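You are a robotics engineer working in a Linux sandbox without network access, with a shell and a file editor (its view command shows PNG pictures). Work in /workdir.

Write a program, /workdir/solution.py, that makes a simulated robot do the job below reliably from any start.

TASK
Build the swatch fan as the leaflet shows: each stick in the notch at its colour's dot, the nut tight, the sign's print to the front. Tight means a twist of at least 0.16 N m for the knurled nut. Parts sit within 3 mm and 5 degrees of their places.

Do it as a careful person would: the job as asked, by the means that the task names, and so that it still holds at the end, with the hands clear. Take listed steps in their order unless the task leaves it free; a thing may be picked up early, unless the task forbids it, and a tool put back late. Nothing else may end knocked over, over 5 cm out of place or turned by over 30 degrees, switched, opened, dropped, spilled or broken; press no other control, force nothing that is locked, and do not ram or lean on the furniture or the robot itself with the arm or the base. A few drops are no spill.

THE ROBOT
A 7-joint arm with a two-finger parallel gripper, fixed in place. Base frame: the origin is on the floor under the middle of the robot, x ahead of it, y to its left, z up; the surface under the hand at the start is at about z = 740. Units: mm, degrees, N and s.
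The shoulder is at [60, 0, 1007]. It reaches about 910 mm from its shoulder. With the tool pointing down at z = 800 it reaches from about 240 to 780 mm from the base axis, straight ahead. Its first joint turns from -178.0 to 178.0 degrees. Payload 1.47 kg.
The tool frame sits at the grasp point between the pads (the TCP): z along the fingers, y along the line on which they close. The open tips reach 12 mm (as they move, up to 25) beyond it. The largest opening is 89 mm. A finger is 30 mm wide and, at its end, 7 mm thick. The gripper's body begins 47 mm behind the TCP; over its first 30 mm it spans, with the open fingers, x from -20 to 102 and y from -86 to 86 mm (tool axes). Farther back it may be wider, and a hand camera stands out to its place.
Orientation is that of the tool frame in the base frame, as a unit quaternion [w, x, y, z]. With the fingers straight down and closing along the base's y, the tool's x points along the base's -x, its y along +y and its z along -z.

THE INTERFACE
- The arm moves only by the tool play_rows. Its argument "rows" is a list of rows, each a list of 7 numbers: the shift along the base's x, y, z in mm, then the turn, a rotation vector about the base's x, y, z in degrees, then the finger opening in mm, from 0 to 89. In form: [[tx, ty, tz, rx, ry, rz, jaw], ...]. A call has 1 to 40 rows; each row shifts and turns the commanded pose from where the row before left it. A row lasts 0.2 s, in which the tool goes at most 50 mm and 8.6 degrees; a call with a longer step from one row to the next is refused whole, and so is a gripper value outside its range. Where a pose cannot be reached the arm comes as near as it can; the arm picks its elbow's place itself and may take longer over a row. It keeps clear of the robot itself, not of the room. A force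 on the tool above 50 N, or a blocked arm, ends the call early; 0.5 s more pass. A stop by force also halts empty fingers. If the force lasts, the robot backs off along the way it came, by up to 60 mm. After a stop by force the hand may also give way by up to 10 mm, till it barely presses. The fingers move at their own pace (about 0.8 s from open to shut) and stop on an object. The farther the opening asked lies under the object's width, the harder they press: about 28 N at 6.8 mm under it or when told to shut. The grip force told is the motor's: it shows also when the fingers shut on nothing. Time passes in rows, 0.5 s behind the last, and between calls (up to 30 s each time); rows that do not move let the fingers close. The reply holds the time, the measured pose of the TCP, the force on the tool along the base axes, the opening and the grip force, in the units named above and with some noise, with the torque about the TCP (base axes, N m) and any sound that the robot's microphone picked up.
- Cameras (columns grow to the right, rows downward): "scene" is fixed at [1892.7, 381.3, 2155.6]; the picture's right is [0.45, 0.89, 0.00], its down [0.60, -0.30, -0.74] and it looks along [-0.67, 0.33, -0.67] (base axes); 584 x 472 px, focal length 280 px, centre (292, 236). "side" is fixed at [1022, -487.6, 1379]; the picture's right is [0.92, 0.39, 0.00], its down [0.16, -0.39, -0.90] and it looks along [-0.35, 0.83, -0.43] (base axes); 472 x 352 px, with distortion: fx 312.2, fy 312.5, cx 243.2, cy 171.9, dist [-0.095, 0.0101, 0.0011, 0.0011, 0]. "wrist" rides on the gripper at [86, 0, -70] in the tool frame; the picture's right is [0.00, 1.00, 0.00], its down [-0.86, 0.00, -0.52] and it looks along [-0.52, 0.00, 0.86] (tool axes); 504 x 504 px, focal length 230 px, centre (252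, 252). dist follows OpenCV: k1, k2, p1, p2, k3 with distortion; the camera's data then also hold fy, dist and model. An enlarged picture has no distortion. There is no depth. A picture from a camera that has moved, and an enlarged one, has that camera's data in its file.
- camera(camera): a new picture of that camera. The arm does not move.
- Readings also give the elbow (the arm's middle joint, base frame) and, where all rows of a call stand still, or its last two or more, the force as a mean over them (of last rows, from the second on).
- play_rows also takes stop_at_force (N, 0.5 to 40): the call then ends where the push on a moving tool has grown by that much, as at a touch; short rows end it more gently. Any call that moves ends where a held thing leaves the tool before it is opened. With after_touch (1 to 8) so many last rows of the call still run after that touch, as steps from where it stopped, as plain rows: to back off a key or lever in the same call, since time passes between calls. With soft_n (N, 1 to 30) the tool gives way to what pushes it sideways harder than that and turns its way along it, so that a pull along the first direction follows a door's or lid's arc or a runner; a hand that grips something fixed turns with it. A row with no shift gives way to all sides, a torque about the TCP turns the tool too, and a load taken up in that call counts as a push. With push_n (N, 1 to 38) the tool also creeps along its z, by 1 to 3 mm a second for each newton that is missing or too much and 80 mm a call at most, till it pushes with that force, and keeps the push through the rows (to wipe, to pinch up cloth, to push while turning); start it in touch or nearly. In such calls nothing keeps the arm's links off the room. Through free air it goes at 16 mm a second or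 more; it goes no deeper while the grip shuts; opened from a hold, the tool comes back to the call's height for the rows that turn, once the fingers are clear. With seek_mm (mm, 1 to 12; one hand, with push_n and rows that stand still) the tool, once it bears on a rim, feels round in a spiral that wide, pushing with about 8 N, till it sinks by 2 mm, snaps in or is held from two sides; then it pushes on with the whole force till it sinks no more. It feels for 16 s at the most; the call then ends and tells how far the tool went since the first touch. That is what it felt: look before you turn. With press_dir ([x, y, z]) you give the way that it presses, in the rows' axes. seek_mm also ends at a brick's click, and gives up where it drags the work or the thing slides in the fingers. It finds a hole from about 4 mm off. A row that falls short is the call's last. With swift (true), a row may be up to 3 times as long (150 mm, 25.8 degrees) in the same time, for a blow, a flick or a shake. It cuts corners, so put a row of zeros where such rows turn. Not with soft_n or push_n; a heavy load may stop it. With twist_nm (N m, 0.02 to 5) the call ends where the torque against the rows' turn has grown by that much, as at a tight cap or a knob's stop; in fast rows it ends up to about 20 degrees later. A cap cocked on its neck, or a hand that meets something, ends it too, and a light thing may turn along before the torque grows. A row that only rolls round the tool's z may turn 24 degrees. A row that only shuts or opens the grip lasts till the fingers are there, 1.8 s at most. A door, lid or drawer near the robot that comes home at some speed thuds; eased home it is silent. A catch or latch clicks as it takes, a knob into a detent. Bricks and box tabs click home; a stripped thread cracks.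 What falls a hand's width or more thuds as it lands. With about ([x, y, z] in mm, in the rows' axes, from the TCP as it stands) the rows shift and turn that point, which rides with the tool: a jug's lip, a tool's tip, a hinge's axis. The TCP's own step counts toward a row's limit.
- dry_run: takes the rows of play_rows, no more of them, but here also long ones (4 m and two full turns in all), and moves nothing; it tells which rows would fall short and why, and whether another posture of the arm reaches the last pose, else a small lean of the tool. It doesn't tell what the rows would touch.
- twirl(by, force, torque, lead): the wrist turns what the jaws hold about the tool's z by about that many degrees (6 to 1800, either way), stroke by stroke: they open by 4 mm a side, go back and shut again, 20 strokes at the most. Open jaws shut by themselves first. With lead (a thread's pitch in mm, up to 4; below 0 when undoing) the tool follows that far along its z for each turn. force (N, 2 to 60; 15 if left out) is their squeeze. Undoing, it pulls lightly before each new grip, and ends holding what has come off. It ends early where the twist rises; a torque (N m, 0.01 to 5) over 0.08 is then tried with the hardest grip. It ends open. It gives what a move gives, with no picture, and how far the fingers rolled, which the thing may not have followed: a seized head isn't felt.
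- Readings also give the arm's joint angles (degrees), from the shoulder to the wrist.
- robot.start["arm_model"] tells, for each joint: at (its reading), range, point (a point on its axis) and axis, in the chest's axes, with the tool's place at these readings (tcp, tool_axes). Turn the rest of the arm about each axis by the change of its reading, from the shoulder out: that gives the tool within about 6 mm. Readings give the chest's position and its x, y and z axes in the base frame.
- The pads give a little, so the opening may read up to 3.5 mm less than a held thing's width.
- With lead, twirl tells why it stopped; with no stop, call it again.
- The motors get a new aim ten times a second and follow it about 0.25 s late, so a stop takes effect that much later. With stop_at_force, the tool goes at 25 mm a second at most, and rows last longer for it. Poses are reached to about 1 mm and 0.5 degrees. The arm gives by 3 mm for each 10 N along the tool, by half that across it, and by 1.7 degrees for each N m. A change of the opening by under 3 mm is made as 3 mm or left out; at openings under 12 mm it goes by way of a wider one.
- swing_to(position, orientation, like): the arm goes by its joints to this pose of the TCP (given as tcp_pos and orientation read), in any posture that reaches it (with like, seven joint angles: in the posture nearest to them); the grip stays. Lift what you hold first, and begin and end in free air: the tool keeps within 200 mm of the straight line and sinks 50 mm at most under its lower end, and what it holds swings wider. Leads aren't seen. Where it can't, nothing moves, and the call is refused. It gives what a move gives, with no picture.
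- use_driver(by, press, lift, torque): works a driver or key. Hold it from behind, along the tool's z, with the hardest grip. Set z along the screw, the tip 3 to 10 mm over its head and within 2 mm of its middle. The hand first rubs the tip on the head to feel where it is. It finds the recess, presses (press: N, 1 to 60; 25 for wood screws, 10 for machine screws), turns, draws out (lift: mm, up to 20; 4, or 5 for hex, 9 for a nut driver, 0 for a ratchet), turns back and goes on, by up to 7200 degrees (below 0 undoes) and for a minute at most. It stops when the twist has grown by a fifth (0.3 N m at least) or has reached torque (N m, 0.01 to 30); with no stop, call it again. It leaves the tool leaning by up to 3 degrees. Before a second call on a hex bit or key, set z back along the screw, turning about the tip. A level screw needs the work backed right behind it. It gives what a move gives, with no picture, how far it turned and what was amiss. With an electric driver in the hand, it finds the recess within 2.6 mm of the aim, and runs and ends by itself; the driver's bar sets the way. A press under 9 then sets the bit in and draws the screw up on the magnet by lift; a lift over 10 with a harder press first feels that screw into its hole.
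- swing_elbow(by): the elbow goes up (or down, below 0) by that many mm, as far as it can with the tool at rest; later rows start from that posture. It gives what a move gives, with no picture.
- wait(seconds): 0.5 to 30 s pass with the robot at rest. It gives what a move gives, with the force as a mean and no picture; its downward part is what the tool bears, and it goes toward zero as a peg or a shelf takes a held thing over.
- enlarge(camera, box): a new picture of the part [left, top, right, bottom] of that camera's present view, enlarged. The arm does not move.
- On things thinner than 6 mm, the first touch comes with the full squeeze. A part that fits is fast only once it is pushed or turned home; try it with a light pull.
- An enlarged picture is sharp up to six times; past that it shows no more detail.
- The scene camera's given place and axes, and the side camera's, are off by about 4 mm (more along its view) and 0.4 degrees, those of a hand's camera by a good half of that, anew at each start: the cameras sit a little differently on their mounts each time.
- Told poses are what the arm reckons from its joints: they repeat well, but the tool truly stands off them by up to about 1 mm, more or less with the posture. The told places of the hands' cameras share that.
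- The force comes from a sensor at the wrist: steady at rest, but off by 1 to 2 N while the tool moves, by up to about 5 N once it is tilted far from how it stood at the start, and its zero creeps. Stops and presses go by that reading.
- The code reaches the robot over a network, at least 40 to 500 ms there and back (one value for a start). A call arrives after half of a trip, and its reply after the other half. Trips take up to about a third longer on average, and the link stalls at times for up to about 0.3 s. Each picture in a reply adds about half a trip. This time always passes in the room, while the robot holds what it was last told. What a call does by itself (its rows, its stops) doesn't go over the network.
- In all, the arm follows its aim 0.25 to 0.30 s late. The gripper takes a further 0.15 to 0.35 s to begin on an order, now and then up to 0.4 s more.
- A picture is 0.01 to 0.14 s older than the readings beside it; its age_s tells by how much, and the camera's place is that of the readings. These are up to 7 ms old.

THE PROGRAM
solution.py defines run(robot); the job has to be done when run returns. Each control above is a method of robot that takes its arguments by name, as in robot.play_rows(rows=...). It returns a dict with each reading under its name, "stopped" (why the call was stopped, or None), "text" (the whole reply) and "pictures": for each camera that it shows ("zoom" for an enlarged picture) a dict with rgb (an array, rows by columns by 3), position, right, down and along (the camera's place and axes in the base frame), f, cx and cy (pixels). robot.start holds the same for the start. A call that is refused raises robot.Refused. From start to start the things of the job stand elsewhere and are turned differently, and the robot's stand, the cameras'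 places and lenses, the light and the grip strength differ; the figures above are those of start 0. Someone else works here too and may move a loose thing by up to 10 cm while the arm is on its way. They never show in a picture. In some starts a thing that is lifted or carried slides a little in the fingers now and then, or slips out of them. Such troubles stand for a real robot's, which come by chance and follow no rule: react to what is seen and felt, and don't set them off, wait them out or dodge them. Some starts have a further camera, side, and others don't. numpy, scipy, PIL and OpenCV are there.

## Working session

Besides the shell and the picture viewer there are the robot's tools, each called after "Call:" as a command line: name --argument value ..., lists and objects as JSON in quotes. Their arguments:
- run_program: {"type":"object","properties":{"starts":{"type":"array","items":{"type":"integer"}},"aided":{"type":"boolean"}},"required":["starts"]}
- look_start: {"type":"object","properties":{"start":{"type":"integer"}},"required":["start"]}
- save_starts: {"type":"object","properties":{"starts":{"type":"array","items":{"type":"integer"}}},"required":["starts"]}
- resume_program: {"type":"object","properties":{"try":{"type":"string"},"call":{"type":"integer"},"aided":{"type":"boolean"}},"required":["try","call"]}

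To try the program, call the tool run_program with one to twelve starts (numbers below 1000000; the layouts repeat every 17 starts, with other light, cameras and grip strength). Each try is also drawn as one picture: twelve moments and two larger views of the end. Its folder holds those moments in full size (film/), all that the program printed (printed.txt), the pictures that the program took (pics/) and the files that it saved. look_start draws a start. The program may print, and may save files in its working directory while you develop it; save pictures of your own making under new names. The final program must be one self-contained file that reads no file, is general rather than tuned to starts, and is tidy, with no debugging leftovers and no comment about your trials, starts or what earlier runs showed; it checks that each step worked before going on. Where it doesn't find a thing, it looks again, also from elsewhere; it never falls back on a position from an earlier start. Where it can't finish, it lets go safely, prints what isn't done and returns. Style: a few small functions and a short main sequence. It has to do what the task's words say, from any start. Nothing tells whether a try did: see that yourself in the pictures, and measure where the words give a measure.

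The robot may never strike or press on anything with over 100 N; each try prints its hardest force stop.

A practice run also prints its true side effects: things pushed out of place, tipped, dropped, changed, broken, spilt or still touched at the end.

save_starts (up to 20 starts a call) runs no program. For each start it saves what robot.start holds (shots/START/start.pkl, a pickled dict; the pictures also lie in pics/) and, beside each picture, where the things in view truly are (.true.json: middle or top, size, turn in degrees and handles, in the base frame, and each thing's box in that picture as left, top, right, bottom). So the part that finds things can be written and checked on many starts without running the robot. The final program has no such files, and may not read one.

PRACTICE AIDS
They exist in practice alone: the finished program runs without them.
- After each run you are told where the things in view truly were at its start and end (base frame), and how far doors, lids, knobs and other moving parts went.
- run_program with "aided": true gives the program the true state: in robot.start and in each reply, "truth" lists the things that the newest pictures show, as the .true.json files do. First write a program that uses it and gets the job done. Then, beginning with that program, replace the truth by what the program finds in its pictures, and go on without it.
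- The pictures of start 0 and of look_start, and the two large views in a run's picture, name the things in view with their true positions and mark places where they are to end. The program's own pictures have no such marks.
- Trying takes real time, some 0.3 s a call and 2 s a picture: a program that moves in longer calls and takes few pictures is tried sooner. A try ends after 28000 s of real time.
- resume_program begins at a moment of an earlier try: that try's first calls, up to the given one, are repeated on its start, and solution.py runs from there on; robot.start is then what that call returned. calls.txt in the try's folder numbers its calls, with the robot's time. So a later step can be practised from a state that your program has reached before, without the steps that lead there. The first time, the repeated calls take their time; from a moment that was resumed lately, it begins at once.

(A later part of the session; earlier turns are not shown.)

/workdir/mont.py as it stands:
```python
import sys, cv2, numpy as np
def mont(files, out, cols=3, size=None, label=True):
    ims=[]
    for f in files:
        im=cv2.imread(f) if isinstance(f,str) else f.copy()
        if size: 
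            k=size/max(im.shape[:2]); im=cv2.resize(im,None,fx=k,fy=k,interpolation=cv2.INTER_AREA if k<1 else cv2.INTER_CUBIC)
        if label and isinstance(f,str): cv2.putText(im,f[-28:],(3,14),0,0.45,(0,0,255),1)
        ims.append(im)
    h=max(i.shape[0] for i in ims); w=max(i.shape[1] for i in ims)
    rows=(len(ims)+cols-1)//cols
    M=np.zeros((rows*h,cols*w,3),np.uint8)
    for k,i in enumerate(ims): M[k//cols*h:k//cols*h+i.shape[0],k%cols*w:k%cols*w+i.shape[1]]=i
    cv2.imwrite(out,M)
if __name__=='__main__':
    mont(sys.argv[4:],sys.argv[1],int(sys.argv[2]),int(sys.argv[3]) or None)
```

Call:
run_program --starts '[3,7,1,16]'

```text
start 3: the program ran to its end; ended at 481 s after 218 calls; force stops 0; side effects: none; picture: runs/013_start3/film.png
truly, at the start (base frame, mm): swatch fan stand middle [429.0, 327.0, 787.0], turned -50.0 degrees; white swatch stick middle [620.0, 190.0, 760.0], turned -49.0 degrees; beige swatch stick middle [228.0, 554.0, 760.0], turned -44.0 degrees; yellow swatch stick middle [709.0, 89.0, 760.0], turned -49.0 degrees; orange swatch stick middle [292.0, 491.0, 760.0], turned -44.0 degrees; red swatch stick middle [679.0, 123.0, 760.0], turned -49.0 degrees; pink swatch stick middle [163.0, 617.0, 760.0], turned -44.0 degrees; purple swatch stick middle [325.0, 460.0, 760.0], turned -44.0 degrees; blue swatch stick middle [739.0, 55.0, 760.0], turned -49.0 degrees; teal swatch stick middle [195.0, 585.0, 760.0], turned -44.0 degrees; green swatch stick middle [590.0, 224.0, 760.0], turned -49.0 degrees; brown swatch stick middle [260.0, 523.0, 760.0], turned -44.0 degrees; black swatch stick middle [650.0, 156.0, 760.0], turned -49.0 degrees; cover disc middle [168.0, 460.0, 759.0], turned -44.0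 degrees; steel washer middle [225.0, 404.0, 761.0], turned -44.0 degrees; shade sign middle [609.0, 37.0, 765.0], turned -49.0 degrees
truly, at the end (base frame, mm): swatch fan stand middle [429.0, 327.0, 787.0], turned -50.0 degrees; spacer collar middle [419.0, 318.0, 760.0], turned 41.0 degrees; white swatch stick middle [620.0, 190.0, 760.0], turned -49.0 degrees; beige swatch stick middle [228.0, 554.0, 760.0], turned -44.0 degrees; yellow swatch stick middle [709.0, 89.0, 760.0], turned -49.0 degrees; orange swatch stick middle [292.0, 491.0, 760.0], turned -44.0 degrees; red swatch stick middle [679.0, 123.0, 760.0], turned -49.0 degrees; pink swatch stick middle [163.0, 617.0, 760.0], turned -44.0 degrees; purple swatch stick middle [325.0, 460.0, 760.0], turned -44.0 degrees; blue swatch stick middle [739.0, 55.0, 760.0], turned -49.0 degrees; teal swatch stick middle [195.0, 585.0, 760.0], turned -44.0 degrees; green swatch stick middle [590.0, 224.0, 760.0], turned -49.0 degrees; brown swatch stick middle [260.0, 523.0, 760.0], turned -44.0 degrees; black swatch stick middle [650.0, 156.0, 760.0], turned -49.0 degrees; cover disc middle [168.0, 460.0, 759.0], turned -44.0 degrees; steel washer middle [225.0, 404.0, 761.0], turned -44.0 degrees

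start 7: the program ran to its end; ended at 300 s after 120 calls; force stops 0; side effects: none; picture: runs/013_start7/film.png
truly, at the start (base frame, mm): swatch fan stand middle [475.0, -28.0, 787.0], turned -13.0 degrees; spacer collar middle [348.0, 207.0, 751.0], turned 23.0 degrees; white swatch stick middle [492.0, -262.0, 760.0], turned -94.0 degrees; beige swatch stick middle [492.0, 286.0, 760.0], turned -86.0 degrees; yellow swatch stick middle [484.0, -396.0, 760.0], turned -94.0 degrees; orange swatch stick middle [498.0, 196.0, 760.0], turned -86.0 degrees; red swatch stick middle [486.0, -352.0, 760.0], turned -94.0 degrees; pink swatch stick middle [487.0, 376.0, 760.0], turned -86.0 degrees; purple swatch stick middle [500.0, 151.0, 760.0], turned -86.0 degrees; blue swatch stick middle [481.0, -441.0, 760.0], turned -94.0 degrees; teal swatch stick middle [489.0, 331.0, 760.0], turned -86.0 degrees; green swatch stick middle [495.0, -217.0, 760.0], turned -94.0 degrees; brown swatch stick middle [495.0, 241.0, 760.0], turned -86.0 degrees; black swatch stick middle [489.0, -307.0, 760.0], turned -94.0 degrees; cover disc middle [384.0, 257.0, 759.0], turned -86.0 degrees; steel washer middle [389.0, 177.0, 761.0], turned -86.0 degrees
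truly, at the end (base frame, mm): swatch fan stand middle [475.0, -28.0, 787.0], turned -13.0 degrees; spacer collar middle [472.0, -41.0, 760.0], turned -38.0 degrees; white swatch stick middle [492.0, -262.0, 760.0], turned -94.0 degrees; beige swatch stick middle [492.0, 286.0, 760.0], turned -86.0 degrees; yellow swatch stick middle [484.0, -396.0, 760.0], turned -94.0 degrees; orange swatch stick middle [498.0, 196.0, 760.0], turned -86.0 degrees; red swatch stick middle [486.0, -352.0, 760.0], turned -94.0 degrees; pink swatch stick middle [487.0, 376.0, 760.0], turned -86.0 degrees; purple swatch stick middle [500.0, 151.0, 760.0], turned -86.0 degrees; blue swatch stick middle [481.0, -441.0, 760.0], turned -94.0 degrees; teal swatch stick middle [489.0, 331.0, 760.0], turned -86.0 degrees; green swatch stick middle [495.0, -217.0, 760.0], turned -94.0 degrees; brown swatch stick middle [495.0, 241.0, 760.0], turned -86.0 degrees; black swatch stick middle [489.0, -307.0, 760.0], turned -94.0 degrees; cover disc middle [384.0, 257.0, 759.0], turned -86.0 degrees; steel washer middle [389.0, 177.0, 761.0], turned -87.0 degrees

start 1: the program crashed; ended at 42 s after 31 calls; force stops 0; side effects: none; picture: runs/013_start1/film.png
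truly, at the start (base frame, mm): swatch fan stand middle [482.0, 333.0, 787.0], turned -49.0 degrees; spacer collar middle [422.0, 580.0, 746.0], turned -108.0 degrees; white swatch stick middle [652.0, 144.0, 760.0], turned -25.0 degrees; beige swatch stick middle [273.0, 549.0, 760.0], turned -48.0 degrees; yellow swatch stick middle [774.0, 87.0, 760.0], turned -25.0 degrees; orange swatch stick middle [333.0, 482.0, 760.0], turned -48.0 degrees; red swatch stick middle [733.0, 106.0, 760.0], turned -25.0 degrees; pink swatch stick middle [212.0, 615.0, 760.0], turned -48.0 degrees; purple swatch stick middle [363.0, 448.0, 760.0], turned -48.0 degrees; blue swatch stick middle [815.0, 68.0, 760.0], turned -25.0 degrees; teal swatch stick middle [243.0, 582.0, 760.0], turned -48.0 degrees; green swatch stick middle [611.0, 164.0, 760.0], turned -25.0 degrees; brown swatch stick middle [303.0, 515.0, 760.0], turned -48.0 degrees; black swatch stick middle [693.0, 125.0, 760.0], turned -25.0 degrees; cover disc middle [207.0, 458.0, 759.0], turned -48.0 degrees; steel washer middle [260.0, 399.0, 761.0], turned -48.0 degrees
truly, at the end (base frame, mm): swatch fan stand middle [435.0, 257.0, 787.0], turned -50.0 degrees; spacer collar middle [422.0, 580.0, 746.0], turned -108.0 degrees; white swatch stick middle [652.0, 144.0, 760.0], turned -25.0 degrees; beige swatch stick middle [273.0, 549.0, 760.0], turned -48.0 degrees; yellow swatch stick middle [774.0, 87.0, 760.0], turned -25.0 degrees; orange swatch stick middle [333.0, 482.0, 760.0], turned -48.0 degrees; red swatch stick middle [733.0, 106.0, 760.0], turned -25.0 degrees; pink swatch stick middle [212.0, 615.0, 760.0], turned -48.0 degrees; purple swatch stick middle [363.0, 448.0, 760.0], turned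 -48.0 degrees; blue swatch stick middle [815.0, 68.0, 760.0], turned -25.0 degrees; teal swatch stick middle [243.0, 582.0, 760.0], turned -48.0 degrees; green swatch stick middle [611.0, 164.0, 760.0], turned -25.0 degrees; brown swatch stick middle [303.0, 515.0, 760.0], turned -48.0 degrees; black swatch stick middle [693.0, 125.0, 760.0], turned -25.0 degrees; shade sign middle [703.0, 0.0, 765.0], turned -25.0 degrees; left swatch fan board middle [267.0, 513.0, 752.0], turned -48.0 degrees
Traceback (most recent call last):
  File "solution.py", line 1129, in run
    measure_stand(bench); checkpoint(bench,'stand')
    ~~~~~~~~~~~~~^^^^^^^
  File "solution.py", line 686, in measure_stand
    raise Trouble("the stand does not stay where it was seen")
<run_path>.Trouble: the stand does not stay where it was seen

start 16: the program ran to its end; ended at 208 s after 87 calls; force stops 0; side effects: none; picture: runs/013_start16/film.png
truly, at the start (base frame, mm): swatch fan stand middle [536.0, 302.0, 787.0], turned 144.0 degrees; spacer collar middle [143.0, 516.0, 754.0], turned -62.0 degrees; white swatch stick middle [722.0, 145.0, 760.0], turned -43.0 degrees; beige swatch stick middle [297.0, 551.0, 760.0], turned -39.0 degrees; yellow swatch stick middle [821.0, 53.0, 760.0], turned -43.0 degrees; orange swatch stick middle [368.0, 495.0, 760.0], turned -39.0 degrees; red swatch stick middle [788.0, 83.0, 760.0], turned -43.0 degrees; pink swatch stick middle [227.0, 607.0, 760.0], turned -39.0 degrees; purple swatch stick middle [403.0, 467.0, 760.0], turned -39.0 degrees; blue swatch stick middle [853.0, 22.0, 760.0], turned -43.0 degrees; teal swatch stick middle [262.0, 579.0, 760.0], turned -39.0 degrees; green swatch stick middle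 [689.0, 175.0, 760.0], turned -43.0 degrees; brown swatch stick middle [332.0, 523.0, 760.0], turned -39.0 degrees; black swatch stick middle [755.0, 114.0, 760.0], turned -43.0 degrees; cover disc middle [246.0, 451.0, 759.0], turned -39.0 degrees; steel washer middle [309.0, 401.0, 761.0], turned -39.0 degrees
truly, at the end (base frame, mm): swatch fan stand middle [536.0, 302.0, 787.0], turned 144.0 degrees; spacer collar middle [545.0, 313.0, 760.0], turned 121.0 degrees; white swatch stick middle [722.0, 145.0, 760.0], turned -43.0 degrees; beige swatch stick middle [297.0, 551.0, 760.0], turned -39.0 degrees; yellow swatch stick middle [821.0, 53.0, 760.0], turned -43.0 degrees; orange swatch stick middle [368.0, 495.0, 760.0], turned -39.0 degrees; red swatch stick middle [788.0, 83.0, 760.0], turned -43.0 degrees; pink swatch stick middle [227.0, 607.0, 760.0], turned -39.0 degrees; purple swatch stick middle [403.0, 467.0, 760.0], turned -39.0 degrees; blue swatch stick middle [853.0, 22.0, 760.0], turned -43.0 degrees; teal swatch stick middle [262.0, 579.0, 760.0], turned -39.0 degrees; green swatch stick middle [689.0, 175.0, 760.0], turned -43.0 degrees; brown swatch stick middle [332.0, 523.0, 760.0], turned -39.0 degrees; black swatch stick middle [755.0, 114.0, 760.0], turned -43.0 degrees; cover disc middle [246.0, 451.0, 759.0], turned -39.0 degrees; steel washer middle [309.0, 401.0, 761.0], turned -39.0 degrees
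```

```bash
cd /workdir; for s in 3 7 16; do echo "--- $s"; grep -v '^#' runs/013_start$s/log.txt | grep -v calib | cut -c1-230; done; grep '^#' runs/013_start1/log.txt | tail -7 | cut -c1-150
```

```text
--- 3
stand 0.956268711249968 [0.79 0.48 0.46]
== stand @ 40
== the collar
guess 0.68 [109.68 576.1  752.99] 78 True
sight collar None [105.36 580.07 754.24] []
guess 0.66 [694.26 575.62 752.91] 20 False
guess 0.66 [140.45 545.54 752.93] 79 True
sight collar None [135.56 548.8  754.12] [(0.3, array([115.04, 569.48, 752.29]), 59.6, 56), (0.23, array([112.58, 575.76, 749.8 ]), 40.1, 21)]
guess 0.66 [667.61  43.98 753.08] 86 True
sight collar None [671.83  39.74 753.52] [(0.35, array([689.77,   9.86, 750.58]), 39.1, 64), (0.29, array([696.38,   9.64, 751.3 ]), 53.7, 50)]
guess 0.65 [545.45 181.43 752.75] 65 True
sight collar None [549.45 177.72 750.24] []
guess 0.64 [636.97  77.97 752.84] 88 True
sight collar None [641.32  73.85 752.6 ] [(0.25, array([666.37,  43.94, 751.21]), 119.0, 63), (0.25, array([659.51,  42.  , 749.71]), 159.5, 28)]
guess 0.64 [698.38   9.55 752.8 ] 82 True
sight collar None [701.79   4.7  753.69] []
guess 0.63 [176.64 512.56 753.15] 89 True
sight collar None [171.85 516.17 753.02] [(0.36, array([145.96, 544.3 , 752.04]), -139.3, 21), (0.31, array([181.19, 504.99, 751.28]), 40.4, 59)]
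guess 0.88 [ 55.95 552.86 752.27] 90 True
sight collar None [ 51.57 556.96 752.3 ] [(0.86, array([ 55.72, 553.35, 751.27]), 138.2, 90), (0.39, array([ 56.08, 553.  , 752.75]), 140.0, 44)]
guess 0.62 [567.74 153.24 752.77] 75 True
sight collar None [563.71 157.4  751.18] [(0.47, array([534.26, 190.84, 743.81]), -19.9, 30), (0.32, array([571.49, 147.86, 758.69]), 39.9, 48)]
guess 0.62 [210.91 480.96 752.84] 70 True
sight collar None [206.92 484.94 750.78] [(0.45, array([175.92, 515.94, 746.63]), -60.3, 30)]
guess 0.7 [344.96 346.95 757.91] 0 True
sight collar None [344.97 346.95 751.91] [(0.91, array([341.03, 349.57, 766.1 ]), -0.0, 0)]
  held 0.86 [0.49 0.17 0.64] [0.   0.06 0.  ]
  stand 0.7 [-0.09 -0.27  0.  ] 0.06
  entry -0.3 [ 0.29 -0.18  5.74] [-0.3, 0.3, 0.1]
  held 0.85 [-0.25  0.34 -0.33] [-0.   -0.38  0.  ]
  stand 0.69 [-0.08 -0.07  0.  ] 0.0
  entry -6.2 [-0.04 -0.41 -0.19] [0.0, 0.4, 0.0]
  down [ 0.56 -0.31  1.41] [0.1, 0.2, 0.4]
  seated 0.68 [ 0.12 -1.05  0.22] [ 0.01 -0.21 -0.  ] False
== the collar @ 179
== the sign
guess 0.99 [608.38  38.09 781.59] 1 True
sight sign None [608.09  37.93 766.59] [(0.86, array([610.94,  35.67, 783.38]), 131.8, 0), (0.7, array([633.27,  10.65, 781.44]), 131.7, 0)]
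  ink -1.0 0.0 0.17708428
  held 0.55 [-0.42  0.25 -0.43] [-0.51 -0.07  0.32]
  stand 0.66 [-0.01  0.53  0.  ] -0.12
  slot 10.7 [ 0.65  0.05 10.66] [0.2, 0.2, 0.3] [-0.06, 0.04, 0.01]
  held 0.59 [-0.15  0.59 -0.14] [-0.24 -0.09  0.1 ]
  stand 0.64 [ 0.14 -0.11  0.  ] 0.0
  slot 10.5 [ 0.08 -0.3  10.52] [0.0, 0.1, 0.4] [-0.05, -0.01, 0.01]
  held 0.64 [-1.97 -0.37  0.5 ] [ 0.33  0.6  -0.2 ]
  stand 0.65 [-0.21 -0.01  0.  ] -0.02
  slot 1.3 [0.07 0.52 1.3 ] [0.3, 0.2, 0.1] [-0.04, 0.01, 0.01]
  seated 0.97 [-0.41  0.34 -0.37] [-0.12  0.38  0.1 ] False
== the sign @ 216
  ink 1.0 0.0 0.13453712
--- 7
stand 0.8575437961932358 [0.75 0.48 0.47]
== stand @ 41
== the collar
guess 0.85 [347.29 199.43 750.73] 74 True
sight collar None [347.32 193.66 749.08] [(0.9, array([343.42, 205.85, 753.9 ]), 179.8, 37), (0.89, array([343.42, 205.85, 753.89]), -158.9, 37)]
guess 0.67 [442.29 179.72 751.09] 73 True
sight collar None [446.18 175.51 752.86] [(0.34, array([434.42, 145.11, 755.93]), 40.7, 63), (0.25, array([438.48, 139.5 , 745.22]), 159.2, 64)]
guess 0.7 [384.32 -68.85 754.93] 0 True
sight collar None [384.33 -68.84 748.93] [(0.81, array([387.2 , -59.3 , 763.99]), 0.0, 0)]
  held 0.77 [-0.59 -0.66  0.01] [-0.    0.27 -0.  ]
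  stand 0.73 [ 0.41 -0.28  0.  ] -0.09
  entry -5.7 [0.34 0.04 0.29] [0.0, 0.1, -0.2]
  down [ 0.84 -0.36  1.59] [-0.3, -0.1, 0.1]
  seated 0.62 [ 1.04 -0.26 -0.23] [ 0.21 -0.23  0.  ] False
== the collar @ 95
== the sign
guess 0.85 [ 374.57 -361.49  778.04] 0 True
sight sign None [ 374.51 -361.47  763.04] [(0.95, array([ 375.31, -361.99,  780.19]), 86.2, 1), (0.6, array([ 374.55, -373.13,  784.57]), 86.3, 0)]
  ink -1.0 0.0 0.108130135
  held 0.61 [-0.87  0.58 -0.67] [0.   0.68 0.25]
  stand 0.52 [-0.12  0.24  0.  ] -0.06
  slot 0.5 [ 0.04 -0.14  0.51] [-0.3, -0.2, 0.0] [0.04, -0.06, 0.0]
  seated 0.91 [ 0.52 -0.22 -0.35] [ 0.05  0.4  -0.23] False
== the sign @ 118
  ink -1.0 0.1598173515981735 0.45785502
--- 16
stand 0.8872968101287918 [0.78 0.57 0.56]
== stand @ 40
== the collar
guess 0.89 [142.84 515.14 758.16] 0 True
sight collar None [142.83 515.15 752.16] [(0.86, array([142.82, 515.7 , 760.43]), 0.0, 0)]
  held 0.89 [ 0.09  0.79 -0.06] [ 0.   -0.11 -0.  ]
  stand 0.69 [0.28 0.19 0.  ] -0.08
  entry -6.3 [ 0.03 -0.07 -0.33] [0.3, 0.1, 0.2]
  down [ 0.53 -0.07  1.87] [-0.1, -0.2, 1.0]
  seated 0.78 [ 0.14 -0.14  0.44] [-0.12 -0.3   0.  ] False
== the collar @ 62
== the sign
guess 0.85 [724.19  -8.99 782.89] 0 True
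sight sign None [724.22  -8.96 767.89] [(0.83, array([727.63, -11.05, 783.27]), 136.9, 0)]
  ink -1.0 0.0 0.1289208
  held 0.55 [-2.41  0.67 -1.  ] [-0.51 -0.02  0.23]
  stand 0.74 [-0.37 -0.09  0.  ] 0.11
  slot 0.2 [0.32 0.28 0.17] [-0.4, 0.7, 0.6] [0.05, 0.13, 0.01]
  seated 0.82 [-0.98 -0.46 -0.2 ] [-0.72  0.21 -0.49] False
== the sign @ 85
  ink -1.0 0.2310502283105023 0.44377184
#25 enlarge {'box': [201, 0, 503, 302]}
#26 33.2s/60 swing_to {} [469.9, 326.0, 945.2] [38, 11, 0, 106, 0, 62, 0] F [-0.2, 0.4, 0.1] w 0.0 16.8 
#27 enlarge {'box': [116, 21, 391, 296]}
#28 38.3s/68 swing_to {} [469.9, 324.9, 924.8] [39, 12, -1, 108, 0, 58, 134] F [-0.1, 0.3, 0.2] w 0.0 16.3 
#29 enlarge {'box': [154, 84, 350, 280]}
#30 41.8s/74 swing_to {} [470.2, 325.5, 890.1] [38, 14, 0, 111, 0, 53, 44] F [0.1, 0.1, 0.3] w 0.0 16.4 
#31 enlarge {'box': [140, 76, 364, 300]}
```

```bash
cd /workdir; grep calib runs/013_start{3,7,16}/log.txt | cut -c1-150; grep -A60 'the sign$' runs/013_start3/log.txt | grep -E 'enlarge' | cut -c1-70 | tr '\n' ' '; echo;  grep -A60 'the sign$' runs/013_start16/log.txt | grep -E 'enlarge' | cut -c1-70 | tr '\n' ' '; echo; grep -B3 '^sight collar' runs/013_start3/log.txt | grep enlarge | cut -c1-5 | tr '\n' ' '; ls runs/013_start16/*side*
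```

```text
runs/013_start3/log.txt:calib 0.7444771321116913 [418.09 318.33 755.03] -49.489402137895006 [ 1.47 -0.21 -0.37 -0.08 -0.11 -0.06]
runs/013_start3/log.txt:calib 0.7457085252757711 [418.08 318.33 754.1 ] -49.49386213274612 [ 1.51 -0.71  0.42 -0.09 -0.12 -0.06] [[0.05, -0.11, 0.19],
runs/013_start7/log.txt:calib 0.7355344731538714 [470.49 -41.61 753.17] -12.700481806838548 [ 1.4  -3.07 -1.63 -0.19  0.17  0.1 ]
runs/013_start7/log.txt:calib 0.7348014844601509 [470.49 -41.61 751.9 ] -12.686308416055232 [ 1.24 -3.84 -0.56 -0.21  0.2   0.11] [[-0.17, 0.1, 0.18],
runs/013_start16/log.txt:calib 0.7364205160231824 [544.81 312.7  753.79] 143.48215378969408 [ 4.35 -1.42 -0.89  0.01 -0.13 -0.09]
runs/013_start16/log.txt:calib 0.7374881904877275 [544.81 312.7  754.1 ] 143.49326924874993 [ 4.43 -1.26 -1.15  0.02 -0.14 -0.11] [[0.04, 0.11, -0.32]
#182 enlarge {'box': [167, 130, 335, 298]} #184 enlarge {'box': [198, 162, 317, 281]} #193 enlarge {'box': [181, 172, 323, 314]} #194 enlarge {'box': [169, 80, 438, 349]} #200 enlarge {'box': [181, 171, 323, 313]} #201 enlarge {'box': [167, 78, 435, 346]} #207 enlarge {'box': [183, 171, 325, 313]} #208 enlarge {'box': [168, 78, 436, 346]} #212 enlarge {'box': [150, 177, 240, 267]} #216 enlarge {'box': [174, 136, 333, 295]} #218 enlarge {'box': [189, 162, 310, 283]} 
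#65 enlarge {'box': [168, 129, 337, 298]} #67 enlarge {'box': [198, 161, 316, 279]} #76 enlarge {'box': [182, 172, 325, 315]} #77 enlarge {'box': [167, 74, 440, 347]} #81 enlarge {'box': [153, 161, 243, 251]} #85 enlarge {'box': [172, 137, 331, 296]} #87 enlarge {'box': [193, 164, 314, 285]} 
#44 e #46 e #53 e #55 e #64 e #66 e #73 e #75 e #82 e #84 e #91 e #93 e #101  #103  #110  #112  #136  #138  #146  #148  #155  runs/013_start16/p0000_side.png
```

```bash
cd /workdir; A=runs/013_start3; B=runs/013_start16; python3 mont.py v/a.png 4 330 $A/p0193_zoom.png $A/p0194_zoom.png $B/p0076_zoom.png $B/p0077_zoom.png $A/p0212_zoom.png $B/p0081_zoom.png $B/p0085_zoom.png $B/p0087_zoom.png $A/p0044_zoom.png $A/p0064_zoom.png $A/p0110_zoom.png $A/p0155_zoom.png
```

```text
(no output)
```

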